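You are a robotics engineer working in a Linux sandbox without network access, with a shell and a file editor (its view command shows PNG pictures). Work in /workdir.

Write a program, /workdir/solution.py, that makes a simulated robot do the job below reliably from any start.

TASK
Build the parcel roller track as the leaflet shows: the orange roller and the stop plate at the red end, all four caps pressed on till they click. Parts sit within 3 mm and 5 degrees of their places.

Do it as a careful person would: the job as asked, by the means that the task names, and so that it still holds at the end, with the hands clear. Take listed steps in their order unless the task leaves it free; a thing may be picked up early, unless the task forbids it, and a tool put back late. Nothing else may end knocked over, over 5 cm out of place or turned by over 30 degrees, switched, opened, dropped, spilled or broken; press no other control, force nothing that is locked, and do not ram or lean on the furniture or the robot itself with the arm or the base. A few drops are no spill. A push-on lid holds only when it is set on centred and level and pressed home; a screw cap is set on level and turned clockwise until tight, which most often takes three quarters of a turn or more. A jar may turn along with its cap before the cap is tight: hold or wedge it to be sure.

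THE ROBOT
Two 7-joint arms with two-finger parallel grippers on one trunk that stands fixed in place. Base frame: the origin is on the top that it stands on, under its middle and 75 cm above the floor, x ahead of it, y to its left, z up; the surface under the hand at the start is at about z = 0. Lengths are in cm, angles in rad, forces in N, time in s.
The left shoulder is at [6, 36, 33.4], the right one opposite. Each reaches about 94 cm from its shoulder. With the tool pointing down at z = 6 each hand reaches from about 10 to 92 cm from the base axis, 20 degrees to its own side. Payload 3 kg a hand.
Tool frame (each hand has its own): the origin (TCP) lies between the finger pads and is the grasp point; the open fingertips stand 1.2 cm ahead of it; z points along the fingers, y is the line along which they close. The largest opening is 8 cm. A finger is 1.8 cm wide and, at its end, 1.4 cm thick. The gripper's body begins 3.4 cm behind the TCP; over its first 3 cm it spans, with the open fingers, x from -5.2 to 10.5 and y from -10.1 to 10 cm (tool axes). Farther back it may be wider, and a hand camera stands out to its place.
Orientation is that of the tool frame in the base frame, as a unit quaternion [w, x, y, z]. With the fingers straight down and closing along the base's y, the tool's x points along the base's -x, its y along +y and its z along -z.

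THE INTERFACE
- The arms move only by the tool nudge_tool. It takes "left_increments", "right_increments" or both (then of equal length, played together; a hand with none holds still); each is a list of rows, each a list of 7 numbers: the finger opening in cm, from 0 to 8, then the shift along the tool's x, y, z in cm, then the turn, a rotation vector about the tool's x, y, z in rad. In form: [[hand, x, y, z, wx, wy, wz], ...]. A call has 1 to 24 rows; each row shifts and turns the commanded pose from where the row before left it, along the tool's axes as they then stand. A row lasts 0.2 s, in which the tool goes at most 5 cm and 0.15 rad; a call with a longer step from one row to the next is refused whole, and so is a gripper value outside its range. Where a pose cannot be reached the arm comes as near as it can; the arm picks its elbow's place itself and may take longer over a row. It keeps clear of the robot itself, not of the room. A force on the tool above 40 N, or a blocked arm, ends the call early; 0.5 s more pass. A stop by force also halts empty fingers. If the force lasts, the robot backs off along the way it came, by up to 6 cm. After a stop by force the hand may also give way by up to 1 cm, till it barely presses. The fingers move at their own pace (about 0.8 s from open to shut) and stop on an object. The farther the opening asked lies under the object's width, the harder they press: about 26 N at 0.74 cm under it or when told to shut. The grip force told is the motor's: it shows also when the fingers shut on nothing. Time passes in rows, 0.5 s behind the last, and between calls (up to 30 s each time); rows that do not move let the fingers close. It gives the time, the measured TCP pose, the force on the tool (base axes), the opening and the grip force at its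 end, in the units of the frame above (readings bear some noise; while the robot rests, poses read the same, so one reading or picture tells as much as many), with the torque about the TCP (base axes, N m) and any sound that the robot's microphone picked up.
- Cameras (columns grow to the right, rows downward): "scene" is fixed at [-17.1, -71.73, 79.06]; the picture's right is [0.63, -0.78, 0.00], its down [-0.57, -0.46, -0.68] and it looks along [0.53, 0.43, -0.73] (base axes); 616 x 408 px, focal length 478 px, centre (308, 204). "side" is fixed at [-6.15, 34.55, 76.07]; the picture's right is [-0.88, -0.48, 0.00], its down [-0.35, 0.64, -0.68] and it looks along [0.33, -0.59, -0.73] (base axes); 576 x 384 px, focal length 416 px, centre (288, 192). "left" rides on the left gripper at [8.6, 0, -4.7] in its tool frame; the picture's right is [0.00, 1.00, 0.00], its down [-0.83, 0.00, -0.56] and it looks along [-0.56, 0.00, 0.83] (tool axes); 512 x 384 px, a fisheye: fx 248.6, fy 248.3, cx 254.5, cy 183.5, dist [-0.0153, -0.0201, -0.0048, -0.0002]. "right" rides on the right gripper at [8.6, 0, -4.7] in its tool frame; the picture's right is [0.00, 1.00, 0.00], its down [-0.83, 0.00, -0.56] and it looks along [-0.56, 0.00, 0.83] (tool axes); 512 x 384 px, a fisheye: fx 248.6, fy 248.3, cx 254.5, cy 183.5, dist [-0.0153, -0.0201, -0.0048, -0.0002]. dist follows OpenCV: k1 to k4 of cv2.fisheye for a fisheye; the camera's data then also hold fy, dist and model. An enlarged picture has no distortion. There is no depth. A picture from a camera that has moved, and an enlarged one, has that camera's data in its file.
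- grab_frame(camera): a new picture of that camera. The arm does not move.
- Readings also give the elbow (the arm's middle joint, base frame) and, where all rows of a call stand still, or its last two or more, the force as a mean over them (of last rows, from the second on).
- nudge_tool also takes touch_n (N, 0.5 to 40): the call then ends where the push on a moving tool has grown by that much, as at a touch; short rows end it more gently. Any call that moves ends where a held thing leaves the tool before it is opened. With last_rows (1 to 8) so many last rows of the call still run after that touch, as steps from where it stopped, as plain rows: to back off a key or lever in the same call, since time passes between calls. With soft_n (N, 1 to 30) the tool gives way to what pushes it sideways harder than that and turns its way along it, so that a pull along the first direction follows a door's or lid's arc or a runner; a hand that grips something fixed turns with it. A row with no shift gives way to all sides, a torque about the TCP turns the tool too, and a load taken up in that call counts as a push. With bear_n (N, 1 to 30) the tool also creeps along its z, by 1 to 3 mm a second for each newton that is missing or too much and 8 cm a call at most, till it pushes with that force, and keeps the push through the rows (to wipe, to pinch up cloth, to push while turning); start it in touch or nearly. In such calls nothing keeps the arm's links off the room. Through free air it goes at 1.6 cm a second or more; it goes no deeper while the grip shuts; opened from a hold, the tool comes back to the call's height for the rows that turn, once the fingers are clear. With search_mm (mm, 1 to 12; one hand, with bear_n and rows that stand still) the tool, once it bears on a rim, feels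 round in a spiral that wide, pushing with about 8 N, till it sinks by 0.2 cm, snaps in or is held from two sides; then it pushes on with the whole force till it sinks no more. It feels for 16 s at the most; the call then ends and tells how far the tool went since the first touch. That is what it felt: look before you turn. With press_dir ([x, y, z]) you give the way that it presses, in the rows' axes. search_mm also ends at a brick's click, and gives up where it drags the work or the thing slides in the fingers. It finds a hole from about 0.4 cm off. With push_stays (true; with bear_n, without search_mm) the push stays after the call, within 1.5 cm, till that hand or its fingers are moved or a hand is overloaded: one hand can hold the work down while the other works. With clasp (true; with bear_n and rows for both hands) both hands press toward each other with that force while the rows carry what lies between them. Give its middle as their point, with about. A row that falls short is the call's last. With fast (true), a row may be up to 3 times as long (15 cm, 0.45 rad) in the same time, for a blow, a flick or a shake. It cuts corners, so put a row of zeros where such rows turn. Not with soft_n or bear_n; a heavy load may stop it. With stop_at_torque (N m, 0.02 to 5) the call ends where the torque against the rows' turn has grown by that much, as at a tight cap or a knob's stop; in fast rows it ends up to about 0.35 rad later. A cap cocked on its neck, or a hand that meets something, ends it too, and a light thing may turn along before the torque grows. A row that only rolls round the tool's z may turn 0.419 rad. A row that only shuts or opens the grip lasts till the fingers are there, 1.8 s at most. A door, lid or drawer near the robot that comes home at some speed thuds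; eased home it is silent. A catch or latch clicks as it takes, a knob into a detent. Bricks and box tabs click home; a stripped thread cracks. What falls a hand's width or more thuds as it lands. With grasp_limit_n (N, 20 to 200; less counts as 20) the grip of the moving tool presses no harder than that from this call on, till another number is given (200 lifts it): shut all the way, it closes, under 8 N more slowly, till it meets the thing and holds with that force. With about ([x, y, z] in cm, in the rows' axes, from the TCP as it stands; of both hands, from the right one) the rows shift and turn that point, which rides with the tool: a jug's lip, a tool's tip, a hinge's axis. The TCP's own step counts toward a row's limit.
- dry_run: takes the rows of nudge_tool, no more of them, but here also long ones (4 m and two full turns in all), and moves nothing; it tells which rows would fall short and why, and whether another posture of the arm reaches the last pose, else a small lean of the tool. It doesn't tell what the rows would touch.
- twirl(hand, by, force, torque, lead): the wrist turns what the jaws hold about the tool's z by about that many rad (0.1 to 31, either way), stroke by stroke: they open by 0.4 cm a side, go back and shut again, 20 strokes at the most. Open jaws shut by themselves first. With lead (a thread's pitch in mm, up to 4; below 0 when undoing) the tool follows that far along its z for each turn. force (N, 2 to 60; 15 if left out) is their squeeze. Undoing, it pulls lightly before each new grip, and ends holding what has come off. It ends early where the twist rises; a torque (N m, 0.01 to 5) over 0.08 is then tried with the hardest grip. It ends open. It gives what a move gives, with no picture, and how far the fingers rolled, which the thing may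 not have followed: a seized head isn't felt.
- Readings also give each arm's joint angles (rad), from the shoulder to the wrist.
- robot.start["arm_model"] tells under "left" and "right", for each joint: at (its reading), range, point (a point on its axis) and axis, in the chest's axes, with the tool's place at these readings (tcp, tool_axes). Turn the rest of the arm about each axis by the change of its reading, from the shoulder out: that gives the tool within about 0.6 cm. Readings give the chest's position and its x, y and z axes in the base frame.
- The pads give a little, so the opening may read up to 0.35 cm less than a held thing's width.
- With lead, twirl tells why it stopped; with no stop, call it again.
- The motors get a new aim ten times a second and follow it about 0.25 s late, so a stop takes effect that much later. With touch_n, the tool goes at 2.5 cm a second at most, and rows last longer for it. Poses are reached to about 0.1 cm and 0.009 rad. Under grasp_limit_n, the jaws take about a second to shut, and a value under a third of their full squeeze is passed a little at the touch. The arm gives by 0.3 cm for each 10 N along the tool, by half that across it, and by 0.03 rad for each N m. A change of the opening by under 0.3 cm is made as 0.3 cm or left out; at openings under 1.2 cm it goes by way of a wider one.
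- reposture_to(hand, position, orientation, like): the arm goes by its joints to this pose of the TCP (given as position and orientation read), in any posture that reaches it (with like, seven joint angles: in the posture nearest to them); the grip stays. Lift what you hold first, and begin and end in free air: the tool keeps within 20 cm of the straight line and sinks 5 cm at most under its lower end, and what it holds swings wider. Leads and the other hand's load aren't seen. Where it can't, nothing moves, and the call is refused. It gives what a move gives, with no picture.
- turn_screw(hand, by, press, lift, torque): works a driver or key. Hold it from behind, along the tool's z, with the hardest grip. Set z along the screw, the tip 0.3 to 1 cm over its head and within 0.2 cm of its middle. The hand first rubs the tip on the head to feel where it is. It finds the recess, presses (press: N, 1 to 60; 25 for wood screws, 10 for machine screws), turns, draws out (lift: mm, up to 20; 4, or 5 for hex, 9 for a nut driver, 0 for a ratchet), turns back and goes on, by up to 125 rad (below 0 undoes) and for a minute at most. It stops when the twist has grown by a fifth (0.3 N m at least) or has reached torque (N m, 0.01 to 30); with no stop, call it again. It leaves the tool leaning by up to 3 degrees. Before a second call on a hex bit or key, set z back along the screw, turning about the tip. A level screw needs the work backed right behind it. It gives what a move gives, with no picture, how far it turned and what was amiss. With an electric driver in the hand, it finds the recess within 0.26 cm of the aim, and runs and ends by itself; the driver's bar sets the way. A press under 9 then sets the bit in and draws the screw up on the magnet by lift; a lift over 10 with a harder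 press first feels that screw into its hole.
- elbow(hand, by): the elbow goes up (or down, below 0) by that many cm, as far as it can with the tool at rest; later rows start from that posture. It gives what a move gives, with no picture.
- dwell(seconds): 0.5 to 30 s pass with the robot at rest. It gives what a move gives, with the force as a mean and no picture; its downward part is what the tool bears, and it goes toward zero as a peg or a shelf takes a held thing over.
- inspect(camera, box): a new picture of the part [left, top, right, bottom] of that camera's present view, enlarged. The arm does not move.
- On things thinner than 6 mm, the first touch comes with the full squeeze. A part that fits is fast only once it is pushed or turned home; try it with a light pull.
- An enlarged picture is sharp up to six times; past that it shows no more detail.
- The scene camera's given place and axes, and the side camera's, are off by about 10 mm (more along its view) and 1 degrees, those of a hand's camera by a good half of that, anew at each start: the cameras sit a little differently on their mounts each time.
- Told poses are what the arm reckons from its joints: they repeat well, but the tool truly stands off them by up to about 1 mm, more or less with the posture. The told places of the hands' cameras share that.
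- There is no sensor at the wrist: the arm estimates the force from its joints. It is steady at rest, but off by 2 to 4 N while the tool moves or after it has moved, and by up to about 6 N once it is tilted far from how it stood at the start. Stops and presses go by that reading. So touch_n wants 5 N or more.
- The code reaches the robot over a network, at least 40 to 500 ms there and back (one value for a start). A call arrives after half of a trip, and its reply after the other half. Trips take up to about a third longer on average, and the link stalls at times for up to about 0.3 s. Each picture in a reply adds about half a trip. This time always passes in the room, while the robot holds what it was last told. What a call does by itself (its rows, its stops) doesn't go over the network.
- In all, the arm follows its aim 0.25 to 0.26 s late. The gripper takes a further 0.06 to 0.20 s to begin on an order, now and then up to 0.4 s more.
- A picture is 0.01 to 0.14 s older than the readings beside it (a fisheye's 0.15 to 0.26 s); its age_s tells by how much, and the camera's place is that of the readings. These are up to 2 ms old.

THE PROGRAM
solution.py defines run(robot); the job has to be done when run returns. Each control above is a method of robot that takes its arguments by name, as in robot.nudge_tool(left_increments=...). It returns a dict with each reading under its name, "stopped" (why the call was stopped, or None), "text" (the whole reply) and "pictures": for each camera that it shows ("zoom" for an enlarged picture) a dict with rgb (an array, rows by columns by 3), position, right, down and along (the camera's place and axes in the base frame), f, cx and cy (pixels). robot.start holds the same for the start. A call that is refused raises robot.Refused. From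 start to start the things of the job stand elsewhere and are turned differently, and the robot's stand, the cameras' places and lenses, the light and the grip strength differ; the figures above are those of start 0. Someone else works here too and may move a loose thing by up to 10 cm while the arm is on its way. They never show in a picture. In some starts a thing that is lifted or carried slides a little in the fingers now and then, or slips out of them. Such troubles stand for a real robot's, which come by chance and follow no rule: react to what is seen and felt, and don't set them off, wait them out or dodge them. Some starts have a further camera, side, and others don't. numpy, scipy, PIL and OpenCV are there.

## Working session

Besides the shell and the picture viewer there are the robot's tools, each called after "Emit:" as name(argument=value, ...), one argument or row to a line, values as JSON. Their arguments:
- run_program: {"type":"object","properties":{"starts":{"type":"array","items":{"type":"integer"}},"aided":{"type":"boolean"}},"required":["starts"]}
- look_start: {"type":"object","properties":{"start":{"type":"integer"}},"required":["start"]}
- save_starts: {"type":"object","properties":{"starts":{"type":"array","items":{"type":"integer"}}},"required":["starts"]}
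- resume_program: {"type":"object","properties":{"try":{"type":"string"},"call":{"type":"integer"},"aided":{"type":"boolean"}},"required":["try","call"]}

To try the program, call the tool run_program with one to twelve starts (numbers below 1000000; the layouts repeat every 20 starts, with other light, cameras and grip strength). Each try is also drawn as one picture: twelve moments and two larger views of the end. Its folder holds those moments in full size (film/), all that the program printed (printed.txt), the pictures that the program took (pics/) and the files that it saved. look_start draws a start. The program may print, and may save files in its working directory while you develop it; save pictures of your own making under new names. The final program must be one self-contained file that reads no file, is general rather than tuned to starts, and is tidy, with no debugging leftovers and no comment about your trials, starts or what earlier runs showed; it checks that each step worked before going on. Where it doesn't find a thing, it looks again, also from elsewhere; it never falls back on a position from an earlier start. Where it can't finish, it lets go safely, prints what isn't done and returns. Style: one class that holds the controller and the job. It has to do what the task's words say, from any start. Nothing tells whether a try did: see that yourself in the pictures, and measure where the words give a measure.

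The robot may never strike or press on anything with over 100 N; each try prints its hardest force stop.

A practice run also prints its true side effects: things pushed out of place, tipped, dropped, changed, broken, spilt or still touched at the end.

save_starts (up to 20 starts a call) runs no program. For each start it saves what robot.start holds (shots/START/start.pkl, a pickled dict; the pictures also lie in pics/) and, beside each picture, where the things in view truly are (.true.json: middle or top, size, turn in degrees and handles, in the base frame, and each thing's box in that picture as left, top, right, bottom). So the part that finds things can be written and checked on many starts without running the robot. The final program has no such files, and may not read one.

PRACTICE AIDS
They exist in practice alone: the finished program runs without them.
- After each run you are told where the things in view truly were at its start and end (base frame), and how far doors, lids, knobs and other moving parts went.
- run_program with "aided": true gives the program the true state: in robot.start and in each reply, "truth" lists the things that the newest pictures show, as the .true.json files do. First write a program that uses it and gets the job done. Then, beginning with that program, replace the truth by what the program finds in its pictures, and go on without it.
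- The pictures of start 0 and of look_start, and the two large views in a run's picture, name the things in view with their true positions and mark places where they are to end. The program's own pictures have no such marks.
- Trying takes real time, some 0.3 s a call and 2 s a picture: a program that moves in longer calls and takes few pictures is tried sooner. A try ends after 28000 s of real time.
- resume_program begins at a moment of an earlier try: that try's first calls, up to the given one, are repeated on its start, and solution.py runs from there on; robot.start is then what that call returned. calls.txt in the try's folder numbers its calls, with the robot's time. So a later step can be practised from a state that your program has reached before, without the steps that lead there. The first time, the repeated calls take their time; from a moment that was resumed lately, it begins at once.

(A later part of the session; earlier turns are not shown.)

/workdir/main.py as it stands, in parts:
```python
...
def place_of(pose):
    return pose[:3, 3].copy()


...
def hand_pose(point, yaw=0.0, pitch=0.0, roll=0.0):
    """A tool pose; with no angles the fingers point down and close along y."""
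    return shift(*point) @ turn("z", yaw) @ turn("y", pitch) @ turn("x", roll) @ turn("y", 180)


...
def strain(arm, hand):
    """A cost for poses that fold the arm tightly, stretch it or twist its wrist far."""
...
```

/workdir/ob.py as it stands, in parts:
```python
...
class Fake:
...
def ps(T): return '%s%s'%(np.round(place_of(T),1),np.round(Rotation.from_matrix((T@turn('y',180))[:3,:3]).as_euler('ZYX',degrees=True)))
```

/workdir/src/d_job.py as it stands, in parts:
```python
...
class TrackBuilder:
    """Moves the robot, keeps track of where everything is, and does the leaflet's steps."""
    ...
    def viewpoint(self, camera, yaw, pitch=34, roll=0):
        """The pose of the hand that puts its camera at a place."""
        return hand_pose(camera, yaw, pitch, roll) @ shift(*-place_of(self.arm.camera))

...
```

```bash
cd /workdir && cat src/a_geo.py
```

```text
"""Builds the parcel roller track with both arms and their hand cameras.

Every part has a small model made of convex pieces. A part is found by its colour and then
located by fitting the model's edges to the pictures. The same models serve to choose grips
and paths that keep the hand clear. Lengths are in cm and poses are 4 x 4 matrices.
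"""
import re
from contextlib import suppress
from functools import lru_cache
from itertools import combinations, product
from types import SimpleNamespace as Record

import cv2
import numpy as np
from scipy.optimize import least_squares
from scipy.spatial import ConvexHull
from scipy.spatial.transform import Rotation


# ---------------------------------------------------------------------------------- poses

def motion(step):
    """The pose for a shift and a rotation vector, given as six numbers."""
    pose = np.eye(4)
    pose[:3, 3] = step[:3]
    pose[:3, :3] = Rotation.from_rotvec(step[3:6]).as_matrix()
    return pose


def step_of(pose):
    return np.r_[pose[:3, 3], Rotation.from_matrix(pose[:3, :3]).as_rotvec()]


def shift(x=0.0, y=0.0, z=0.0):
    pose = np.eye(4)
    pose[:3, 3] = x, y, z
    return pose


def turn(axis, degrees):
    return motion(np.r_[0, 0, 0, np.eye(3)["xyz".index(axis)] * np.radians(degrees)])


def inverse(pose):
    return np.linalg.inv(pose)


def apply(pose, points):
    return np.asarray(points, float) @ pose[:3, :3].T + pose[:3, 3]


def place_of(pose):
    return pose[:3, 3].copy()


def heading(pose):
    """The direction of a pose's x axis seen from above, in degrees."""
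    return np.degrees(np.arctan2(pose[1, 0], pose[0, 0]))


def gap(first, second):
    """The distance and the angle (rad) between two poses."""
    step = step_of(inverse(first) @ second)
    return np.linalg.norm(step[:3]), np.linalg.norm(step[3:])


def blend(first, second, share):
    """The pose that lies a share of the straight way from one pose to another."""
    return first @ motion(step_of(inverse(first) @ second) * share)


def raised(pose, height):
    return shift(z=height) @ pose


def hand_pose(point, yaw=0.0, pitch=0.0, roll=0.0):
    """A tool pose; with no angles the fingers point down and close along y."""
    return shift(*point) @ turn("z", yaw) @ turn("y", pitch) @ turn("x", roll) @ turn("y", 180)


def steps_along(poses):
    return [step_of(inverse(a) @ b) for a, b in zip(poses, poses[1:])]


def rows(arm, steps):
    """The argument of nudge_tool or dry_run that moves an arm by these steps."""
    return {arm.side + "_increments": [[float(arm.jaws), *map(float, step)] for step in steps]}


def easiest_yaw(arm, hand):
    """The yaw at which the arm's last joint is in the middle of its range."""
    x, y, _ = place_of(hand) - arm.shoulder
    return np.degrees(np.arctan2(y, x)) + 45 * arm.mirror


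def hand_angles(arm, hand):
    """Yaw, pitch and roll of a tool pose; the yaw runs through the range of the wrist."""
    yaw, pitch, roll = Rotation.from_matrix((hand @ turn("y", 180))[:3, :3]).as_euler("ZYX", degrees=True)
    middle = easiest_yaw(arm, hand)
    return np.array([middle + (yaw - middle + 180) % 360 - 180, pitch, roll])


def strain(arm, hand):
    """A cost for poses that fold the arm tightly, stretch it or twist its wrist far."""
    axis = hand[:3, 2]
    to_wrist = place_of(hand) - 21 * axis - arm.shoulder
    lengthwise = to_wrist @ axis
    span = np.hypot(np.linalg.norm(to_wrist - lengthwise * axis) - 8.8, lengthwise)
    twist = abs(hand_angles(arm, hand)[0] - easiest_yaw(arm, hand))
    return (0.3 * max(0.0, 24 - span) ** 2 + 0.02 * max(0.0, span - 60) ** 2 + 20 * (span > 71)
            + (max(0.0, twist - 95) / 35) ** 2)


# --------------------------------------------------------------------------------- shapes

def piece(corners, colour=None):
    """A convex piece: its corners and the planes of its faces."""
    corners = np.array(corners, float)
    planes = ConvexHull(corners).equations
    _, distinct = np.unique(np.round(planes, 4) + 0.0, axis=0, return_index=True)
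    return Record(corners=corners, planes=planes[distinct], colour=colour)


def box(xs, ys, zs, colour=None):
    return piece(list(product(xs, ys, zs)), colour)


def circle(radius, sides=24):
    angles = 2 * np.pi * (np.arange(sides) + 0.5) / sides
    radius = radius * (1 + np.pi ** 2 / (3 * sides ** 2))
    return np.c_[radius * np.cos(angles), radius * np.sin(angles)]


def post(x, y, rings, colour=None, sides=24):
    """An upright round piece through rings of (height, radius)."""
    return piece([(x + a, y + b, z) for z, r in rings for a, b in circle(r, sides)], colour)


def rod(length, radius, bevel, colour=None, sides=24):
    """A round piece along the x axis with bevelled ends."""
    rings = (length / 2 - bevel, radius), (length / 2, radius - bevel)
    return piece([(end * x, a, b) for end in (-1, 1) for x, r in rings for a, b in circle(r, sides)],
                 colour)


def depth_in(solid, points):
    """How far points lie outside a piece; below zero inside."""
    return (points @ solid.planes[:, :3].T + solid.planes[:, 3]).max(axis=1)


def along(start, end, spacing):
    count = int(np.ceil(np.linalg.norm(end - start) / spacing))
    points = start + ((np.arange(count) + 0.5) / count)[:, None] * (end - start)
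    return points, (end - start) / np.linalg.norm(end - start)


def make_shape(pieces, marks=(), spacing=0.2):
    """Samples the outer edges of the pieces and of the marks (outline, normal, colour)."""
    rows = []
    for solid in pieces:
        on_face = np.abs(solid.planes[:, :3] @ solid.corners.T + solid.planes[:, 3:]) < 1e-4
        for a, b in combinations(range(len(on_face)), 2):
            ends = solid.corners[on_face[a] & on_face[b]]
            if len(ends) != 2:
                continue
            points, tangent = along(ends[0], ends[1], spacing)
            one, two = solid.planes[a, :3], solid.planes[b, :3]
            for other in pieces:
                for lift in (0.02 * one - 0.01 * two, 0.02 * two - 0.01 * one):
                    if other is not solid:
                        points = points[depth_in(other, points + lift) > 0]
            rows += [(p, tangent, one, two, one + two, one @ two < 0.86, solid.colour or "")
                     for p in points]
    for outline, normal, colour in marks:
        outline = np.array(outline, float)
        for start, end in zip(outline, np.roll(outline, -1, axis=0)):
            points, tangent = along(start, end, spacing)
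            outward = np.cross(tangent, normal)
            rows += [(p, tangent, normal, normal, outward, True, colour) for p in points]
    names = "points", "tangents", "one", "two", "outward", "sharp", "colours"
    corners = np.vstack([solid.corners for solid in pieces])
    low, high = corners.min(axis=0), corners.max(axis=0)
    shape = Record(pieces=pieces, bounds=box(*zip(low, high)), middle=(low + high) / 2,
                   radius=np.linalg.norm(high - low) / 2,
                   **{name: np.array(column) for name, column in zip(names, zip(*rows))})
    sparse = np.unique(np.round(shape.points / 0.4), axis=0, return_index=True)[1]
    shape.probes = np.vstack([corners, shape.points[sparse]])
    return shape


RAIL_GAP = 5.85         # from the middle of the bed to each row of pins
PIN_REACH = 13.4        # from the middle of a rail to each hole
PIN_TOP = 6.2           # above the bed
BED_THICKNESS = 0.8
SLOTS = (-11.6, -8.6, -4.3, 0.0, 4.3, 8.6, 11.6)
UP = np.array([0.0, 0.0, 1.0])


def holes(z):
    """The two holes of a rail or bar, as marks on its face at that height."""
    side = np.sign(z)
    return [([(x + a, side * b, z) for a, b in circle(0.395, 16)], side * UP, "")
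            for x in (-PIN_REACH, PIN_REACH)]


def bed_shape():
    """The origin is the middle of the top, and x points to the red end."""
    pieces = [box((-15.5, 15.5), (-7.56, 7.56), (-BED_THICKNESS, 0), "grey")]
    for x, y in product((-PIN_REACH, PIN_REACH), (-RAIL_GAP, RAIL_GAP)):
        pieces.append(post(x, y, [(0, 0.3), (PIN_TOP - 0.4, 0.3), (PIN_TOP, 0.15)], sides=16))
    arrow = [(6.09, 0), (2.39, 2.05), (2.39, 0.585), (-6, 0.585), (-6, -0.585), (2.39, -0.585),
             (2.39, -2.05)]
    patch = [(12.22, -4.61), (15.03, -4.61), (15.03, 4.61), (12.22, 4.61)]
    return make_shape(pieces, [([(x, y, 0) for x, y in arrow], UP, "grey"),
                               ([(x, y, 0) for x, y in patch], UP, "red")])


def rail_shape():
    pieces = [box((-14.3, 14.3), (-0.7, 0.7), (-1.4, 0.2), "metal")]
    walls = [-14.3] + [slot + side for slot in SLOTS for side in (-0.38, 0.38)] + [14.3]
    for a, b in zip(walls[::2], walls[1::2]):
        top = (a + 0.11 * (a > -14), b - 0.11 * (b < 14))
        outline = [(a, 0.2), (b, 0.2), (top[0], 1.4), (top[1], 1.4)]
        outline += [(x, 1.12) for x in (a, b) if abs(x) < 14]
        pieces.append(piece([(x, y, z) for x, z in outline for y in (-0.7, 0.7)], "metal"))
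    return make_shape(pieces, holes(1.4) + holes(-1.4))


def bar_shape():
    return make_shape([box((-14.3, 14.3), (-0.7, 0.7), (-1.1, 1.1), "yellow")],
                      holes(1.1) + holes(-1.1))


def roller_shape(colour):
    return make_shape([rod(10, 1.25, 0.15, colour), rod(12.8, 0.3, 0.09, sides=12)])


def plate_shape():
    return make_shape([box((-5, 5), (-0.3, 0.3), (-3.1, 3.1), "red"),
                       box((-6.4, 6.4), (-0.3, 0.3), (-1.4, -0.44), "red")])


def ramp_shape():
    """The low side is at -y."""
    outline = [(-2.1, -1.55), (2.1, -1.55), (2.1, 1.55), (0.6, 1.55), (-2.1, -0.15)]
    return make_shape([piece([(x, y, z) for x in (-5, 5) for y, z in outline], "green"),
                       box((-6.4, 6.4), (0.8, 1.4), (0.17, 1.11), "green")])


def cap_shape():
    return make_shape([post(0, 0, [(-0.85, 1.0), (0.63, 1.0), (0.85, 0.35)], "black")])


def leaflet_shape():
    """A card that leans back toward +y from its foot along the x axis."""
    outline = [(0, 0), (0.5, 0), (14.6, 26.5), (15.1, 26.5)]
    return make_shape([piece([(x, y, z) for x in (-21, 21) for y, z in outline], "grey")],
                      spacing=0.5)


@lru_cache(maxsize=None)
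def finger_shape(opening):
    """Both fingers, in the tool frame."""
    pieces, inner = [], opening / 2
    root = (0.1, -0.6), (1.5, -0.6), (2.6, -2.4), (2.6, -3.4), (0.1, -3.4)
    for side in (-1, 1):
        pieces.append(box((-0.9, 0.9), (side * inner, side * (inner + 1.4)), (-0.6, 1.2)))
        pieces.append(piece([(x, side * (inner + y), z) for x in (-1.05, 1.05) for y, z in root]))
    return make_shape(pieces, spacing=0.4)


PALM = make_shape([piece([(x * w, y, z) for x in (-1, 1) for y in (-10.1, 10.1)
                          for w, z in ((1.9, -3.4), (2.4, -7), (3.2, -10))]),
                   box((-5.2, -2), (-1.4, 1.4), (-10, -4.7))], spacing=0.8)
WRIST = make_shape([box((2, 10.5), (-1.8, 1.8), (-9, -3.4)),
                    post(0, 0, [(-10, 4.5), (-13, 6), (-17, 5), (-28, 5)], sides=12)], spacing=1.5)
GROUND = make_shape([box((-90, 90), (-60, 60), (-9, 0))], spacing=20)


def thing(shape, pose, **more):
    return Record(shape=shape, pose=pose, **more)


def among(item, items):
    return any(item is other for other in items)


def lowest(item):
    return apply(item.pose, item.shape.probes)[:, 2].min()


def crosses(solid, starts, rays, grow):
    outside = starts @ solid.planes[:, :3].T + solid.planes[:, 3] - grow
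    rate = rays @ solid.planes[:, :3].T + 1e-9
    share = -outside / rate
    return np.where(rate < 0, share, 0).max(axis=1) < np.where(rate > 0, share, 1).min(axis=1)


def hidden(eye, points, things, grow):
    """Which points lie behind the things, each grown by a margin."""
    result = np.zeros(len(points), bool)
    for item in things:
        back = inverse(item.pose)
        starts = apply(back, points)
        rays = apply(back, eye) - starts
        near = np.flatnonzero(crosses(item.shape.bounds, starts, rays, grow))
        for solid in item.shape.pieces if len(near) else ():
            result[near] |= crosses(solid, starts[near], rays[near], grow)
    return result


def gripper(hand, opening):
    return [thing(finger_shape(round(opening, 1)), hand), thing(PALM, hand)]


def whole_hand(hand, opening):
    return gripper(hand, opening) + [thing(WRIST, hand)]


def clearance(first, second, enough):
    """The distance between two things, or `enough` if it is more than that."""
    apart = np.linalg.norm(apply(first.pose, first.shape.middle) - apply(second.pose, second.shape.middle))
    least = enough
    if apart < first.shape.radius + second.shape.radius + enough:
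        for a, b in ((first, second), (second, first)):
            points = apply(inverse(b.pose) @ a.pose, a.shape.probes)
            points = points[depth_in(b.shape.bounds, points) < least]
            if len(points):
                least = min(least, *(depth_in(solid, points).min() for solid in b.shape.pieces))
    return least


BLOCKED = 100.0


def crowding(movers, obstacles, wanted=1.0, least=0.08):
    """A cost for coming near things; BLOCKED or more if they would touch."""
    cost = 0.0
    for mover, obstacle in product(movers, obstacles):
        room = clearance(mover, obstacle, wanted)
        if room < least:
            return BLOCKED
        cost += 2 * (1 - room / wanted) ** 2
    return cost
```

```bash
cd /workdir && cat src/b_vis.py src/c_find.py
```

```text
# ------------------------------------------------------------------------------- pictures

# Colour classes in log chromaticity: direction (degrees), its tolerance, least strength.
HUES = {"red": (-10, 18, 0.55), "orange": (-49, 15, 0.65), "yellow": (-79, 14, 0.68),
        "green": (-149, 22, 0.33), "blue": (135, 25, 0.3)}


def chroma(rgb):
    logs = np.log(rgb + 4)
    return np.stack([logs[..., 0] - logs[..., 1], logs[..., 2] - logs[..., 1]], axis=-1)


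def white_of(rgb):
    """The colour of white things (gripper, paper) in a picture."""
    pixels = rgb.reshape(-1, 3)
    pixels = pixels[pixels.max(axis=1) < 250]
    least = pixels.min(axis=1)
    return np.median(pixels[least > np.percentile(least, 93)], axis=0)


def ramp_up(value, middle, width):
    return np.clip(0.5 + (value - middle) / width, 0, 1)


def likeness(rgb, colour, white):
    """How well pixels match a colour class, from 0 to 1."""
    tint = chroma(rgb) - chroma(white)
    strength = np.linalg.norm(tint, axis=-1)
    if colour in HUES:
        direction, tolerance, least = HUES[colour]
        angle = np.degrees(np.arctan2(tint[..., 1], tint[..., 0]))
        off = np.abs((angle - direction + 180) % 360 - 180)
        return ramp_up(strength, least, 0.2) * ramp_up(-off, -tolerance, 10)
    plain = ramp_up(tint[..., 1], -0.14, 0.12) * ramp_up(-strength, -0.33, 0.12)
    if colour == "black":
        light = rgb.mean(axis=-1) / white.mean()
        return ramp_up(tint[..., 1], -0.2, 0.12) * ramp_up(-strength, -0.33, 0.12) \
            * ramp_up(-light, -0.36, 0.14)
    return plain


def make_view(picture, arm, hand, opening):
    """A picture with its camera pose, corrected for how the camera sits on its mount."""
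    told = np.eye(4)
    told[:3] = np.array([picture[key] for key in ("right", "down", "along", "position")]).T
    told[:3, :3] = Rotation.from_matrix(told[:3, :3]).as_matrix()
    told = arm.offset @ told
    rgb = cv2.GaussianBlur(np.asarray(picture["rgb"], np.float32), (0, 0), 0.8)
    return Record(rgb=rgb, told=told, pose=told @ arm.mount, gripper=gripper(hand, opening),
                  focal=np.array([picture["f"], picture.get("fy", picture["f"])]),
                  centre=np.array([picture["cx"], picture["cy"]]),
                  bend=picture["dist"] if picture.get("model") == "fisheye" else None,
                  white=white_of(rgb) if arm.white is None else arm.white)


def project(view, points, pose=None):
    local = apply(inverse(view.pose if pose is None else pose), points)
    if view.bend is None:
        flat = local[:, :2] / np.maximum(local[:, 2:], 1e-3)
    else:
        radius = np.linalg.norm(local[:, :2], axis=1) + 1e-9
        angle = np.arctan2(radius, local[:, 2])
        bent = angle * np.polyval([*view.bend[::-1], 1], np.minimum(angle, 1.3) ** 2)
        flat = local[:, :2] * (bent / radius)[:, None]
    return view.centre + view.focal * flat


def in_picture(view, pixels, border=4):
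    height, width = view.rgb.shape[:2]
    inside = ((pixels >= border) & (pixels < np.array([width, height]) - border)).all(axis=1)
    if view.bend is not None:
        inside &= np.linalg.norm(pixels - view.centre, axis=1) < 0.98 * view.focal[0]
    return inside


def colours_at(view, pixels):
    """Samples the picture at a two-dimensional array of pixel places."""
    return cv2.remap(view.rgb, pixels.astype(np.float32), None, cv2.INTER_LINEAR,
                     borderMode=cv2.BORDER_REPLICATE)


def visible_edges(view, body, others, limit=450):
    """Edge samples of the body that the view shows: outlines, creases and marks."""
    eye = place_of(view.pose)
    found = []
    for item in body:
        shape, axes = item.shape, item.pose[:3, :3].T
        sight = apply(inverse(item.pose), eye) - shape.points
        sight /= np.linalg.norm(sight, axis=1, keepdims=True)
        one, two = (shape.one * sight).sum(axis=1), (shape.two * sight).sum(axis=1)
        outline = (one > 0) != (two > 0)
        keep = outline | (shape.sharp & (one > 0.1) & (two > 0.1))
        outward = shape.outward
        if "metal" in shape.colours:    # its sides mirror what is around, so only tops count
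            first, second = shape.one @ axes[:, 2] > 0.7, shape.two @ axes[:, 2] > 0.7
            keep = outline = (first & (one > 0.1)) | (second & (two > 0.1))
            outward = np.where((first != second)[:, None],
                               np.where(first[:, None], shape.two, shape.one), outward)
        found.append((apply(item.pose, shape.points[keep]), shape.tangents[keep] @ axes,
                      outward[keep] @ axes, shape.colours[keep], outline[keep], shape.sharp[keep]))
    points, tangents, outward, colours, outline, sharp = map(np.concatenate, zip(*found))
    pixels = project(view, points)
    keep = np.flatnonzero(in_picture(view, pixels))
    keep = keep[~hidden(eye, points[keep], body, -0.02)]
    keep = keep[~hidden(eye, points[keep], [*view.gripper, *others], 0.08)]
    if len(keep) > limit:
        keep = keep[np.linspace(0, len(keep) - 1, limit).astype(int)]
    points, pixels = points[keep], pixels[keep]
    slopes = np.stack([project(view, points + 0.01 * axis) - pixels for axis in np.eye(3)], 2) / 0.01
    run = np.einsum("nij,nj->ni", slopes, tangents[keep])
    normals = np.c_[-run[:, 1], run[:, 0]] / (np.linalg.norm(run, axis=1, keepdims=True) + 1e-9)
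    pull = np.einsum("ni,nij->nj", normals, slopes)
    side = np.where((pull * outward[keep]).sum(axis=1) < 0, -1, 1)[:, None]
    sheen = 0.3 * np.linalg.norm(pull, axis=1) * ~sharp[keep]   # round rims mirror what is near
    return Record(points=points, pixels=pixels, normals=normals * side, pull=pull * side,
                  colours=colours[keep], outline=outline[keep], inset=np.maximum(2.5, sheen))


def edge_candidates(view, edges, reach, count=4):
    """The likeliest edges along each sample's normal: their offsets (px) and weights."""
    def sample(distances):
        line = edges.pixels[:, None] + distances[..., None] * edges.normals[:, None]
        aside = 1.2 * edges.normals[:, None, ::-1] * [-1, 1]
        return sum(colours_at(view, line + k * aside) for k in (-1, 0, 1)) / 3

    steps = np.arange(-np.ceil(reach) - 3, np.ceil(reach) + 3.1, 0.5)
    profile, inside = sample(steps), sample(steps[6:-6] - edges.inset[:, None])
    contrast = np.linalg.norm(profile[:, 4:] - profile[:, :-4], axis=2)
    before, here, after = contrast[:, 3:-5], contrast[:, 4:-4], contrast[:, 5:-3]
    weights = here ** 2 / (here ** 2 + (5 + 0.06 * profile[:, 6:-6].mean(axis=2)) ** 2)
    weights *= (here > before) & (here >= after) & (weights > 0.15)
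    for colour in set(edges.colours) - {""}:
        rows = edges.colours == colour
        weights[rows] *= 0.15 + 0.85 * likeness(inside[rows], colour, view.white)
    offsets = steps[6:-6] + 0.25 * (before - after) / np.minimum(before - 2 * here + after, -1e-6)
    best = np.argsort(-weights, axis=1)[:, :count]
    weights = np.take_along_axis(weights, best, 1)
    return np.take_along_axis(offsets, best, 1) * (weights > 0), weights


def consensus(rates, offsets, weights, prior, starts, blurs):
    """Climbs from each start to the step that most edges agree on; returns the best one."""
    def agreement(steps, blur):
        misses = offsets - (steps @ rates.T)[:, :, None]
        return weights * np.exp(-0.5 * (misses / blur) ** 2)

    def merit(steps, blur):
        votes = np.log(agreement(steps, blur).max(axis=2) + 0.15).sum(axis=1)
        return votes - ((steps - prior) ** 2).sum(axis=1)

    steps = starts[np.argsort(-merit(starts, blurs[0]))[:24]]
    for blur in blurs:
        agree = agreement(steps, blur)
        total = (agree.sum(axis=2) + 0.15) * max(1.0, blur) ** 2
        normal = (rates.T * (agree.sum(axis=2) / total)[:, None]) @ rates + np.eye(len(prior))
        right = ((agree * offsets).sum(axis=2) / total) @ rates + prior
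        steps = np.linalg.solve(normal, right[:, :, None])[:, :, 0]
    best = np.argmax(merit(steps, blurs[-1]))
    return steps[best], agreement(steps[best:best + 1], blurs[-1])[0]


def fit(views, body, others, spread, frame=None):
    """Moves a rigid group of things so that its edges meet those in the views.

    `spread` tells how uncertain the pose is, as shifts and turns in the axes of `frame`
    (by default the base axes at the first thing). The result holds the correcting motion,
    the first thing's new pose, the share of edges that were found and the matches.
    """
    frame = shift(*place_of(body[0].pose)) if frame is None else frame
    scale = np.r_[spread, 0.25]                 # the last one: outlines seem grown by blur (px)
    random = np.random.default_rng(0)
    state, result = np.zeros(7), Record(move=np.eye(4), pose=body[0].pose, support=0.0, merit=0)
    for wide in (1.0, 0.3, 0.0):
        moved = [thing(item.shape, result.move @ item.pose) for item in body]
        pivot = apply(result.move, place_of(frame))
        found = []
        for view in views:
            edges = visible_edges(view, moved, others)
            if len(edges.points) < 8:
                continue
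            rates = np.c_[edges.pull @ frame[:3, :3],
                          np.cross(edges.points - pivot, edges.pull) @ frame[:3, :3],
                          edges.outline] * scale
            reach = min(2.2 * wide * np.percentile(np.linalg.norm(rates, axis=1), 90), 40) + 3
            offsets, weights = edge_candidates(view, edges, reach)
            offsets -= (edges.outline * state[6] * scale[6])[:, None]
            found.append(Record(view=view, edges=edges, rates=rates, offsets=offsets,
                                weights=weights, reach=reach))
        if not found:
            return result
        rates, offsets, weights = (np.vstack([getattr(f, key) for f in found])
                                   for key in ("rates", "offsets", "weights"))
        starts = wide * random.normal(size=(int(400 * wide) + 1, 7))
        starts[0] = 0
        first = max(1.2, np.mean([f.reach for f in found]) / 6)
        blurs = np.r_[np.geomspace(first, 1.0, 8), 0.8, 0.8]
        step, agree = consensus(rates, offsets, weights, -state, starts, blurs)
        state += step
        matched = apply(inverse(result.pose), np.vstack([f.edges.points for f in found]))
        result.move = frame @ motion(state[:6] * scale[:6]) @ inverse(frame)
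        result.pose = result.move @ body[0].pose
    outline = np.concatenate([f.edges.outline for f in found])
    offset = np.take_along_axis(offsets, agree.argmax(axis=1)[:, None], 1) + \
        (outline * state[6] * scale[6])[:, None]
    normals = np.vstack([f.edges.normals for f in found])
    good = agree.max(axis=1) > 0.15
    pixels = np.vstack([f.edges.pixels for f in found]) + offset * normals
    result.matches = Record(points=matched[good], pixels=pixels[good], normals=normals[good])
    result.support = good[outline].mean() if outline.any() else 0.0
    result.merit = int(good.sum() - (~good & outline).sum())
    return result


def calibrate(views, matches, bed_pose):
    """Finds how the camera sits on its mount, and where the bed lies, from several views."""
    wobble = np.array([0.04, 0.04, 0.04, 0.001, 0.001, 0.001])   # of the told poses
    spread = np.r_[0.6, 0.6, 0.6, 0.02, 0.02, 0.02, 2, 2, 0.1, 0.005, 0.005, 0.1]

    def misses(state):
        mount, bed = motion(state[:6] * spread[:6]), bed_pose @ motion(state[6:12] * spread[6:])
        rows = []
        for view, match, error in zip(views, matches, state[12:].reshape(-1, 6)):
            pixels = project(view, apply(bed, match.points), view.told @ mount @ motion(error * wobble))
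            miss = ((pixels - match.pixels) * match.normals).sum(axis=1)
            rows.append(miss / (1 + miss ** 2) ** 0.25)
        return np.concatenate([*rows, state])

    state = least_squares(misses, np.zeros(12 + 6 * len(views)), method="lm").x
    return motion(state[:6] * spread[:6]), bed_pose @ motion(state[6:12] * spread[6:])


# ----------------------------------------------------------------------------------- parts

SAME = [np.eye(4)]
END_FOR_END = [np.eye(4), turn("z", 180)]
ROLLED = [flip @ turn("x", angle) for angle in (0, -20, 20) for flip in END_FOR_END]
SPUN = [turn("z", angle) for angle in range(0, 360, 10)]
PAD_MIDDLE = 0.3        # ahead of the TCP
FINGER_TIP = 1.2


def side_grips(width, offsets, heights, pitches, leans=(0,)):
    """Grips across a part's y axis, as tool poses in its frame; first choices cost least.

    A thin part may be taken with the hand leaning, and then lines up with the pads.
    """
    grips = []
    for x, z, pitch, lean in product(offsets, heights, pitches, leans):
        angled = hand_pose((0, 0, 0), 0, pitch) @ shift(z=-PAD_MIDDLE)
        cost = 0.06 * x ** 2 + 2 * abs(z - heights[0]) + 0.04 * abs(pitch - pitches[0]) + 0.15 * abs(lean)
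        grips.append(Record(cost=cost, width=width, pitch=pitch, hold=shift(x, 0, z) @ angled,
                            take=shift(x, 0, z) @ turn("x", lean) @ angled))
    return grips


def ramp_grips():
    """One finger tip takes the low face, the other pad the high one."""
    def pose(x, yaw, lean):
        tip = 1.15 * np.cos(np.radians(lean)) - 2.1 * np.sin(np.radians(lean))
        return shift(x, 0, 0.4) @ turn("x", lean) @ hand_pose((0, 0, 0), yaw) @ shift(z=tip - FINGER_TIP)

    return [Record(cost=0.1 * x ** 2 + 0.15 * lean, pitch=0, hold=pose(x, yaw, 0), take=pose(x, yaw, lean),
                   width=4.2 * np.cos(np.radians(lean)) + 2.3 * np.sin(np.radians(lean)))
            for x, yaw, lean in product(np.arange(-3.5, 3.6, 0.7), (0, 180), range(0, 25, 3))]


def kind(name, shape, colour, block, twins=SAME, grips=(), entry=0.0, drop=0.0, round_about=""):
    """`block` is the length, width and height that the part shows, and `twins` are the turns
    that leave it unchanged. It meets the track at the height `entry` over its seat, and is
    guided well enough to be let go at the height `drop`."""
    top = {"rail": (2.15, 0), "ramp": (0, 0.7)}.get(name, (0, 0)) + (block[2] / 2,)
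    return Record(name=name, shape=shape, colour=colour, block=block, twins=twins, grips=list(grips), top=top,
                  rests=[np.eye(4)], spare_grips=[],
                  entry=entry, drop=drop, turns_that_show=[axis != round_about for axis in "xyz"])


LONG_OFFSETS = (0, 1.5, -1.5, 2.3, -2.3, 3.2, -3.2, 4.5, -4.5)
ROLLER_GRIPS = side_grips(2.5, (0, 1, -1, 2, -2), (0.1, 0.35, 0.6), (32, 35, 28, 22, 12))
BED = kind("bed", bed_shape(), "grey", (31, 15.1, BED_THICKNESS))
LEAFLET = kind("leaflet", leaflet_shape(), "grey", (42, 5, 0.2))
RAIL = kind("rail", rail_shape(), "metal", (28.6, 1.4, 2.8), END_FOR_END,
            side_grips(1.4, LONG_OFFSETS, (0.6, 0.85), (33, 36, 29, 24)), PIN_TOP)
BAR = kind("guide bar", bar_shape(), "yellow", (28.6, 1.4, 2.2), END_FOR_END,
           side_grips(1.4, LONG_OFFSETS[:-2], (0.4, 0.6), (33, 36, 29, 24)), PIN_TOP - 2.8)
BLUE_ROLLER = kind("blue roller", roller_shape("blue"), "blue", (10, 2.2, 2.5), ROLLED,
                   ROLLER_GRIPS, 2.15, round_about="x")
ORANGE_ROLLER = kind("orange roller", roller_shape("orange"), "orange", (10, 2.2, 2.5), ROLLED,
                     ROLLER_GRIPS, 2.15, round_about="x")
PLATE = kind("stop plate", plate_shape(), "red", (10, 0.7, 6.2), END_FOR_END,
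             side_grips(0.6, (0, 1, 2, 3), (2.3, 2.6), (28, 33, 22), (0, 4, -4, 8, -8)), 2.8)
RAMP = kind("ramp", ramp_shape(), "green", (10, 4.2, 3.1), SAME, ramp_grips(), 2.8, 2.4)
CAP = kind("cap", cap_shape(), "black", (1.8, 1.8, 1.7), SPUN,
           side_grips(2.0, (0,), (0.6,), (30, 22, 37, 44, 49, 10, 0, -8)), 1.2, 0.45, "z")
KINDS = PLATE, RAMP, BAR, RAIL, BLUE_ROLLER, ORANGE_ROLLER, CAP
LONG = RAIL, BAR


def steps_of_leaflet(near):
    """Each part and its seat in the bed's frame, in the order of the leaflet.

    `near` is the sign of the side that lies toward the robot.
    """
    rows = near * RAIL_GAP, -near * RAIL_GAP
    across = turn("z", -90)
    steps = [(RAIL, shift(0, y, 1.4)) for y in rows]
    steps += [(ORANGE_ROLLER, shift(SLOTS[5], 0, 1.9) @ across)]
    steps += [(BLUE_ROLLER, shift(x, 0, 1.9) @ across) for x in SLOTS[4:0:-1]]
    steps += [(RAMP, shift(SLOTS[0] - 1.1, 0, 1.55) @ across), (PLATE, shift(SLOTS[6], 0, 3.1) @ across)]
    steps += [(BAR, shift(0, y, 3.9)) for y in rows]
    steps += [(CAP, shift(x, y, 5.85)) for y in rows for x in (PIN_REACH, -PIN_REACH)]
    return [Record(kind=part, seat=seat, part=None) for part, seat in steps]


def misfit(part_kind, pose, goal):
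    """How far the ends of a part are from where they should be, in the goal's axes."""
    ends = np.outer((-1, 1), (part_kind.shape.bounds.corners[:, 0].max(), 0, 0))
    if part_kind is CAP:
        ends = np.array([(0, 0, -0.85), (0, 0, 0.85)])
    return np.abs(apply(inverse(goal) @ pose, ends) - ends).max(axis=0)


# ------------------------------------------------------------------------------ searching

SEARCH_AREA = (8.0, 60.0, -80.0, 36.0)      # x from, to, y from, to
CELL = 0.25


def evidence(views, colour, levels, blockers):
    """A map from above of where a block between two levels could have the given colour."""
    x0, x1, y0, y1 = SEARCH_AREA
    xs, ys = np.meshgrid(np.arange(x0, x1, CELL), np.arange(y0, y1, CELL))
    total, weight = np.full(xs.shape, 0.003), np.full(xs.shape, 0.01)
    for view in views:
        match, known = np.ones(xs.shape), np.ones(xs.shape)
        for z in levels:
            points = np.stack([xs, ys, np.full(xs.shape, z)], axis=2)
            pixels = project(view, points.reshape(-1, 3))
            known *= in_picture(view, pixels).reshape(xs.shape)
            rgb = colours_at(view, pixels.reshape(*xs.shape, 2))
            match = np.minimum(match, likeness(rgb, colour, view.white))
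        coarse = points[1::3, 1::3]
        covered = hidden(place_of(view.pose), coarse.reshape(-1, 3), [*view.gripper, *blockers], 0.2)
        covered = np.float32(covered.reshape(coarse.shape[:2]))
        known *= cv2.resize(covered, xs.shape[::-1]) < 0.1
        known *= (25 / np.linalg.norm(points - place_of(view.pose), axis=2)) ** 3
        total += known * match
        weight += known
    return np.float32(total / weight), xs, ys


def block_places(views, colour, size, floor, blockers, count):
    """The likeliest poses of a coloured block that lies on a level."""
    length, width, height = size
    levels = floor + height * np.array([1.0] if colour == "metal" else [0.8, 0.2])
    shown, xs, ys = evidence(views, colour, levels, blockers)
    half = np.ceil((np.hypot(length, width) / 2 + 1.5) / CELL)
    across, down = np.meshgrid(*[np.arange(-half, half + 1) * CELL] * 2)
    best, angles = np.full(shown.shape, -1.0), np.zeros(shown.shape)
    for angle in np.arange(0, np.pi, 1.0 / length):
        a = np.abs(across * np.cos(angle) + down * np.sin(angle)) - length / 2
        b = np.abs(down * np.cos(angle) - across * np.sin(angle)) - width / 2
        inside = ramp_up(-np.maximum(a, b), 0, CELL)
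        ring = np.abs(np.maximum(a, b) - 0.8) < 0.5
        score = cv2.filter2D(shown, -1, inside / inside.sum() - 0.8 * ring / ring.sum())
        angles[score > best] = angle
        best = np.maximum(best, score)
    places = []
    while len(places) < count and best.max() > 0.25:
        at = np.unravel_index(np.argmax(best), best.shape)
        pose = shift(xs[at], ys[at], floor + height / 2) @ turn("z", np.degrees(angles[at]))
        places.append(pose)
        local = apply(inverse(pose), np.stack([xs, ys, 0 * xs], axis=2))
        best[(np.abs(local[..., 0]) < 0.7 * length + 0.3) & (np.abs(local[..., 1]) < width / 2 + 0.9)] = -1
    return places


def best_views(views, point, count):
    """The views that show a point from nearest."""
    showing = [view for view in views if in_picture(view, project(view, [point]), 15)[0]]
    return sorted(showing, key=lambda view: np.linalg.norm(place_of(view.pose) - point))[:count]
```

```bash
cd /workdir && cat src/z_dev.py mk.sh lg.sh vt.py ob.py t7.py
```

```text
# ---- development wrapper
import sys as _sys, pickle as _pk, time as _tm, traceback as _tb
_B=[None]; _TR=[None]
def _f(a,n=2): return '['+' '.join(('%.'+str(n)+'f')%x for x in np.ravel(a))+']'
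def _ang(T):
    a=Rotation.from_matrix((T@turn("y",180))[:3,:3]).as_euler("ZYX",degrees=True); return a
def _ps(T): return _f(place_of(T))+_f(_ang(T),0)
def _truth(item):
    T=_TR[0]
    if not T or not hasattr(item,'kind'): return ''
    key={'rail':'rail','guide bar':'bar','blue roller':'blue','orange roller':'orange','stop plate':'stop','ramp':'ramp','cap':'cap'}[item.kind.name]
    T=[t for t in T if key in t['name'] and 'yaw' in t and 'tilt' in t]
    if not T: return ' T none'
    t=min(T,key=lambda t:np.linalg.norm(t['centre']-place_of(item.pose)))
    return ' T%s y%s t%s'%(t['centre'],t['yaw'],t['tilt'])
class _Robot:
    def __init__(s,r): s.r=r; s.start=r.start; s.Refused=r.Refused; s.n=0; s.rec=[('start',{},{a:b for a,b in r.start.items() if a not in('pictures','truth')})]
    def __getattr__(s,name):
        def call(**k):
            s.n+=1
            try: out=getattr(s.r,name)(**k)
            except s.Refused as e: print('  #%d REFUSED'%s.n,name,str(e)[:200]); s.rec.append((name,k,str(e))); raise
            s.rec.append((name,k,{a:b for a,b in out.items() if a not in('pictures','truth')})); s.last=out
            if out.get('truth'): T=out['truth']; _TR[0]=T['things'] if isinstance(T,dict) else T
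            if name=='dry_run':
                if 'every row is in reach' not in out['text']: print('  #%d dry'%s.n,out['text'][:260].replace('\n',' '))
            elif name not in('grab_frame','inspect','dwell'):
                ex=[l for l in out['text'].split('\n') if not l.startswith(('left','right_','right joints','chest','clock','stops so far'))]
                ex=' '.join(ex).replace('the force on the tool changed by as much as was asked','TOUCH').split('; the commanded')[0]
                arm=_B[0].arm; d=arm.side; p=_B[0].pose_of.__func__(Record(reading=out),arm)
                print('  #%d %.0fs %s%s F%s op%.2f J%s %s'%(s.n,out['clock'],d[0].upper(),_ps(p),_f(out[d+'_contact_force'],0),out[d+'_opening'],_f(out[d+'_joint angles'],1),ex[:300]))
            return out
        return call
def _wrap(name,after):
    f=getattr(TrackBuilder,name,None)
    if f is None: return
    def g(s,*a,**k):
        t=_tm.process_time(); _FITS.clear()
        try: r=f(s,*a,**k)
        except RuntimeError as e:
            if not getattr(e,'told',0): print('!!',name,'#%d'%s.robot.n,e,' '.join(_FITS[-6:])); e.told=1
            raise
        m=after(s,r,*a)
        if m is not None: print(name,m,'(%.1fs)'%(_tm.process_time()-t) if _tm.process_time()-t>1.5 else '')
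        return r
    setattr(TrackBuilder,name,g)
_FITS=[]; _fit=fit
def fit(*a,**k):
    r=_fit(*a,**k); _FITS.append('%.2f/%d'%(r.support,r.merit)); return r
def _pp(p): return '%s%s y%.1f t%.1f'%(p.kind.name if hasattr(p,'kind') else '',_f(place_of(p.pose)),heading(p.pose),np.degrees(np.arccos(np.clip(p.pose[2,2],-1,1))))
def _plan(s,r,*a): return 'NONE' if r is None else '%s %s cost %.1f take%s put%s hold%s'%(r.arm.side,_pp(r.take.part),r.cost,_ps(r.take.hand),_ps(r.put.hand),_ps(r.grip.hold))
_wrap('calibrate_on',lambda s,r,*a:' '.join(_FITS[-6:])+_pp(Record(pose=r[0]))+' mount'+_f(step_of(s.arm.mount),3))
_wrap('survey',lambda s,r,*a:'leaflet '+(_pp(s.leaflet) if s.leaflet else 'NONE')+'; '+'; '.join(_pp(p) for p in s.parts if not any(p is t.part for t in s.steps)))
_wrap('find_fallen',lambda s,r,v,k,*a:'%s %s %s'%(k.name,r,_pp(s.parts[-1])+_truth(s.parts[-1]) if r else ''))
_wrap('locate_track',lambda s,r,*a:' '.join(_FITS)+' '+_pp(Record(pose=r)))
_wrap('locate_held',lambda s,r,*a:' '.join(_FITS[-3:])+' '+_pp(s.held)+' slid'+_f(place_of(s.arm.planned.hold@s.arm.grip))+_f(np.degrees(step_of(s.arm.planned.hold@s.arm.grip)[3:]),1)+_truth(s.held))
_wrap('workable_plan',_plan); _wrap('plan_handover',_plan)
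_wrap('pick',lambda s,r,p:'%s %s %s'%(r,' '.join(_FITS),_truth(p.take.part)))
for _n in ('thread','slot_in'): _wrap(_n,lambda s,r,seat,*a:'%s h%s'%(r,_f(s.ends_over(seat))))
_wrap('press_from_above',lambda s,r,*a:'h%.2f %s'%(r,s.sounds))
_wrap('put_on_pin',lambda s,r,seat,*a:'%s h%.2f %s'%(r,s.height_over(seat),s.sounds))
_wrap('seated',lambda s,r,p,seat,*a:'%s %s %s%s'%(r,' '.join(_FITS),_pp(p),_truth(p)))
for _n in ('travel','align','place','do_step','set_down','recover','hand_over'): _wrap(_n,lambda *a:None)
_SNAP=[]; _look=TrackBuilder.look
def look(s,*a,**k):
    a=[list(x) for x in a]; v=_look(s,*a,**k); a=a[0] if a else None; out=s.robot.last; A=s.arm
    _SNAP.append(dict(n=s.robot.n,why=_sys._getframe(1).f_code.co_name,pic={c:b for c,b in list(out['pictures'].values())[0].items() if c!='rgb'},box=a,hand=s.hand,opening=s.opening,mount=A.mount,white=A.white,offset=A.offset,side=A.side,
        bed=None if s.bed is None else s.bed.pose.copy(),leaflet=None if s.leaflet is None else s.leaflet.pose.copy(),grip=None if A.grip is None else A.grip.copy(),
        parts=[(p.kind.name,p.pose.copy(),'held' if p is s.held else 'placed' if any(p is t.part for t in s.steps) else 'loose') for p in s.parts],truth=[(t['name'],list(t['centre']),t.get('yaw'),t.get('tilt')) for t in _TR[0] or [] if 'centre' in t]))
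    return v
TrackBuilder.look=look
def _scenario(b): b.build()
#SCENARIO
def run(robot):
    real=_sys.stdout; _sys.stdout=open('log.txt','w',buffering=1); R=_Robot(robot); b=TrackBuilder(R); _B[0]=b; t=_tm.time()
    try: _scenario(b)
    except Exception: _tb.print_exc(file=_sys.stdout)
    print('cpu %.0f real %.0f'%(_tm.process_time(),_tm.time()-t))
    _pk.dump(_SNAP,open('snap.pkl','wb'))
    _pk.dump([(n,k,o if isinstance(o,str) else {a:b for a,b in o.items() if a!='pictures'}) for n,k,o in R.rec],open('calls.pkl','wb'))
    _sys.stdout=real
    print('done',sum(s.part is not None for s in b.steps),'/15',*[l[:70] for l in open('log.txt') if l.startswith(('!!','Not','Trace'))][:6])
#!/bin/bash
cd /workdir; cat src/a_geo.py src/b_vis.py src/c_find.py src/d_job.py > main.py; if [ "$1" = final ]; then cp main.py solution.py; else cat main.py src/z_dev.py > solution.py; fi; python -c "
import time;t=time.time();import solution;print('import',round(time.time()-t,1))"
#!/bin/bash
# lg.sh run [from-pattern] : vision/summary lines only
awk -v p="${2:-.}" '$0~p{f=1} f' runs/$1/log.txt | grep -v "^  #" | cut -c1-${W:-200}
import pickle,glob,os,sys,time
exec(open('/workdir/src/a_geo.py').read()+open('/workdir/src/b_vis.py').read()+open('/workdir/src/c_find.py').read())
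np.set_printoptions(precision=3,suppress=True,linewidth=200)
def ld(run,n,mount=np.eye(4),white=None,op=8):
    p=pickle.load(open(f'/workdir/runs/{run}/{n}.pkl','rb')); H=np.eye(4); H[:3,3],H[:3,:3]=p['right_pose']
    return make_view(p,H,op,mount,white)
def tr(run,n): return pickle.load(open(f'/workdir/runs/{run}/{n}.truth','rb'))
def show(view,bodies,others=(),sc=1,col=(255,0,255),gam=.7):
    im=cv2.resize(np.clip((view.rgb/255)**gam*255,0,255).astype(np.uint8),None,fx=sc,fy=sc,interpolation=cv2.INTER_CUBIC)
    for b in bodies:
        e=visible_edges(view,[b],[o for o in others if o is not b],5000)
        for u,v in (e.pixels+.5)*sc-.5: im[int(round(v)),int(round(u))]=col
    return im
def save(name,ims,cols):
    h=max(i.shape[0] for i in ims);w=max(i.shape[1] for i in ims); M=np.zeros((h*((len(ims)+cols-1)//cols),w*cols,3),np.uint8)
    for k,i in enumerate(ims): M[k//cols*h:k//cols*h+i.shape[0],k%cols*w:k%cols*w+i.shape[1]]=i
    cv2.imwrite('/workdir/v/'+name+'.png',M[:,:,::-1])
RUNS=['012_start%d'%i for i in (2,3,4,5,7,8,9,10,11,12)]+['011_start1']
BP=shift(23.6,-24,1.4)@turn('z',-90)
import json
from PIL import Image
def lp(n,run='015_start0'):
    p=json.load(open(f'/workdir/runs/{run}/pics/{n}.json')); p['rgb']=np.array(Image.open(f'/workdir/runs/{run}/pics/{n}.png').convert('RGB')); return p
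KN={k.name:k for k in (RAIL,BAR,BLUE_ROLLER,ORANGE_ROLLER,PLATE,RAMP,CAP)}
def snaps(run):
    S=pickle.load(open(f'/workdir/runs/{run}/snap.pkl','rb')); F=sorted(f for f in glob.glob(f'/workdir/runs/{run}/pics/*.png') if '/000_' not in f)
    F.sort(key=lambda f:int(os.path.basename(f).split('_')[0]))
    assert 0<=len(F)-len(S)<=1,(len(F),len(S))
    for s,f in zip(S,F): s['file']=f
    return {s['n']:s for s in S}
def sv(s,mount=None):
    p=dict(s['pic']); p['rgb']=np.array(Image.open(s['file']).convert('RGB')); return make_view(p,Record(mount=s['mount'] if mount is None else mount,white=s['white'],offset=s.get('offset',np.eye(4))),s['hand'],s['opening'])
def sthings(s):
    T=[thing(KN[k].shape,p,kind=KN[k],state=st) for k,p,st in s['parts']]
    return [thing(BED.shape,s['bed'],kind=BED,state='bed')]+T
import pickle,sys,glob,os,time
exec(open('/workdir/vt.py').read().replace("open('/workdir/src/c_find.py').read())","open('/workdir/src/c_find.py').read()+open('/workdir/src/d_job.py').read())"))
class Fake:
    Refused=KeyError
    def __init__(s,k=0): s.start=pickle.load(open(f'/workdir/shots/{k}/start.pkl','rb'))
def builder(s):
    b=TrackBuilder(Fake()); b.arm.mount=s['mount']; b.arm.white=s['white']; bed=s['bed']; b.bed=thing(BED.shape,bed)
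    b.steps=steps_of_leaflet(-1)
    b.leaflet=thing(LEAFLET.shape,s['leaflet']); b.parts=sthings(s)[1:]
    for p in b.parts:
        if p.state=='placed': min([t for t in b.steps if t.kind is p.kind],key=lambda t:np.linalg.norm(place_of(bed@t.seat)-place_of(p.pose))).part=p
    return b
def margin(h):
    a=h[:3,2]; t=place_of(h)-21*a-np.array([6,-36,33.4]); l=t@a; s=np.linalg.norm(t-l*a); return np.hypot(s-8.8,l)-21.3
def ps(T): return '%s%s'%(np.round(place_of(T),1),np.round(Rotation.from_matrix((T@turn('y',180))[:3,:3]).as_euler('ZYX',degrees=True)))
exec(open('/workdir/ob.py').read())
S=snaps('020_start7'); s=[s for s in S.values() if s['why']=='pick'][0]; b=builder(s)
b.free_spots=[shift(29.8,1.2,.6),shift(29.8,-4,.6)]
for st in b.steps:
    t=time.time(); parts=b.loose(st.kind); P=b.plans(parts,[b.bed.pose@st.seat],st.kind.grips)
    o=[]
    for arm in b.arms:
        q=[p for p in P if p.arm is arm][:1]
        o+=['%s %.1f take%s put%s'%(arm.side[0],p.cost,ps(p.take.hand),ps(p.put.hand)) for p in q]
    print(st.kind.name,'%.1fs'%(time.time()-t),' | '.join(o))
    part=P[0].take.part if P else parts[0]; part.pose=b.bed.pose@st.seat; st.part=part
    if P: b.arm=P[0].arm
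h=hand_pose((0,0,0),0,30); print(h@turn('y',30), h@turn('y',-30))
```

```bash
cd /workdir && cat kin.py | head -40; cat > t8.py <<'E'
exec(open('/workdir/ob.py').read())
b=TrackBuilder(Fake()); b.arm=b.left
for yaw,pitch,roll in [(0,34,0),(0,45,-18),(30,25,-20),(-35,22,-22),(-90,6,0),(-70,12,-20),(-110,0,15),(-120,5,0)]:
    h=hand_pose((0,0,0),yaw,pitch,roll); d=(h@b.arm.camera)[:3,2]
    cam=-d/-d[2]*25; cam[2]=25
    g=b.viewpoint(np.array([23.6,-24,1.4])+cam,yaw,pitch,roll)
    print(yaw,pitch,roll,cam.round(1),ps(g),'wrist',(place_of(g)-21*g[:3,2]).round(0),'strain %.1f'%strain(b.left,g))
E
python t8.py
```

```text
import pickle, numpy as np
from lib0 import *
from scipy.optimize import least_squares
np.set_printoptions(precision=3,suppress=True,linewidth=170)
st=pickle.load(open('shots/0/start.pkl','rb'))
AM=st['arm_model']; CH=np.array(st['chest position'])
if __name__=='__main__':
    print(st.keys()); print(AM['right']); print(st['text'])
def fk(h,q,joints=False):
    m=AM[h]; R=np.eye(3); t=np.zeros(3); pts=[]
    for i in range(7):
        a=np.array(m['axis'][i]); a/=np.linalg.norm(a); p=np.array(m['point'][i])
        pts.append(R@p+t+CH)
        Ri=Rot.from_rotvec(a*(q[i]-m['at'][i])).as_matrix()
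        t=t+R@(p-Ri@p); R=R@Ri
    out=(R@np.array(m['tcp'])+t+CH, R@np.array(m['tool_axes']).T)
    return (*out,np.array(pts)) if joints else out
def ik(h,p,R,q0,fix=None):
    lo,hi=np.array(AM[h]['range']).T
    def res(q):
        pp,RR=fk(h,q); r=np.r_[pp-p,20*Rot.from_matrix(RR@R.T).as_rotvec(),0.01*(q-q0)]
        return r if fix is None else np.r_[r,20*(q[fix[0]]-fix[1])]
    r=least_squares(res,np.clip(q0,lo+1e-3,hi-1e-3),bounds=(lo,hi)); return r.x,np.linalg.norm(r.fun[:6])
0 34 0 [-0.1 -0.  25. ] [ 28.  -24.   17.6][ 0. 34.  0.] wrist [ 40. -24.  35.] strain 0.3
0 45 -18 [ 4.2  6.7 25. ] [ 30.7 -18.8  17.1][  0.  45. -18.] wrist [ 45. -12.  31.] strain 0.2
30 25 -20 [-7.9  4.1 25. ] [ 21.7 -18.4  18.7][ 30.  25. -20.] wrist [25. -8. 37.] strain 2.4
-35 22 -22 [-0.4 10.5 25. ] [ 27.4 -18.6  19.1][-35.  22. -22.] wrist [ 38. -16.  37.] strain 0.0
-90 6 0 [-0.  13.4 25. ] [ 23.6 -18.7  20.7][-90.   6.   0.] wrist [ 24. -21.  42.] strain 0.0
-70 12 -20 [ 3.8 13.1 25. ] [ 28.4 -18.5  20.2][-70.  12. -20.] wrist [ 37. -20.  40.] strain 0.0
-110 0 15 [-0.3 18.8 25. ] [ 21.5 -13.7  21.8][-110.   -0.   15.] wrist [ 16. -12.  42.] strain 0.0
-120 5 0 [ 7.  12.1 25. ] [ 26.4 -19.   20.9][-120.    5.    0.] wrist [ 26. -21.  42.] strain 0.0
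```

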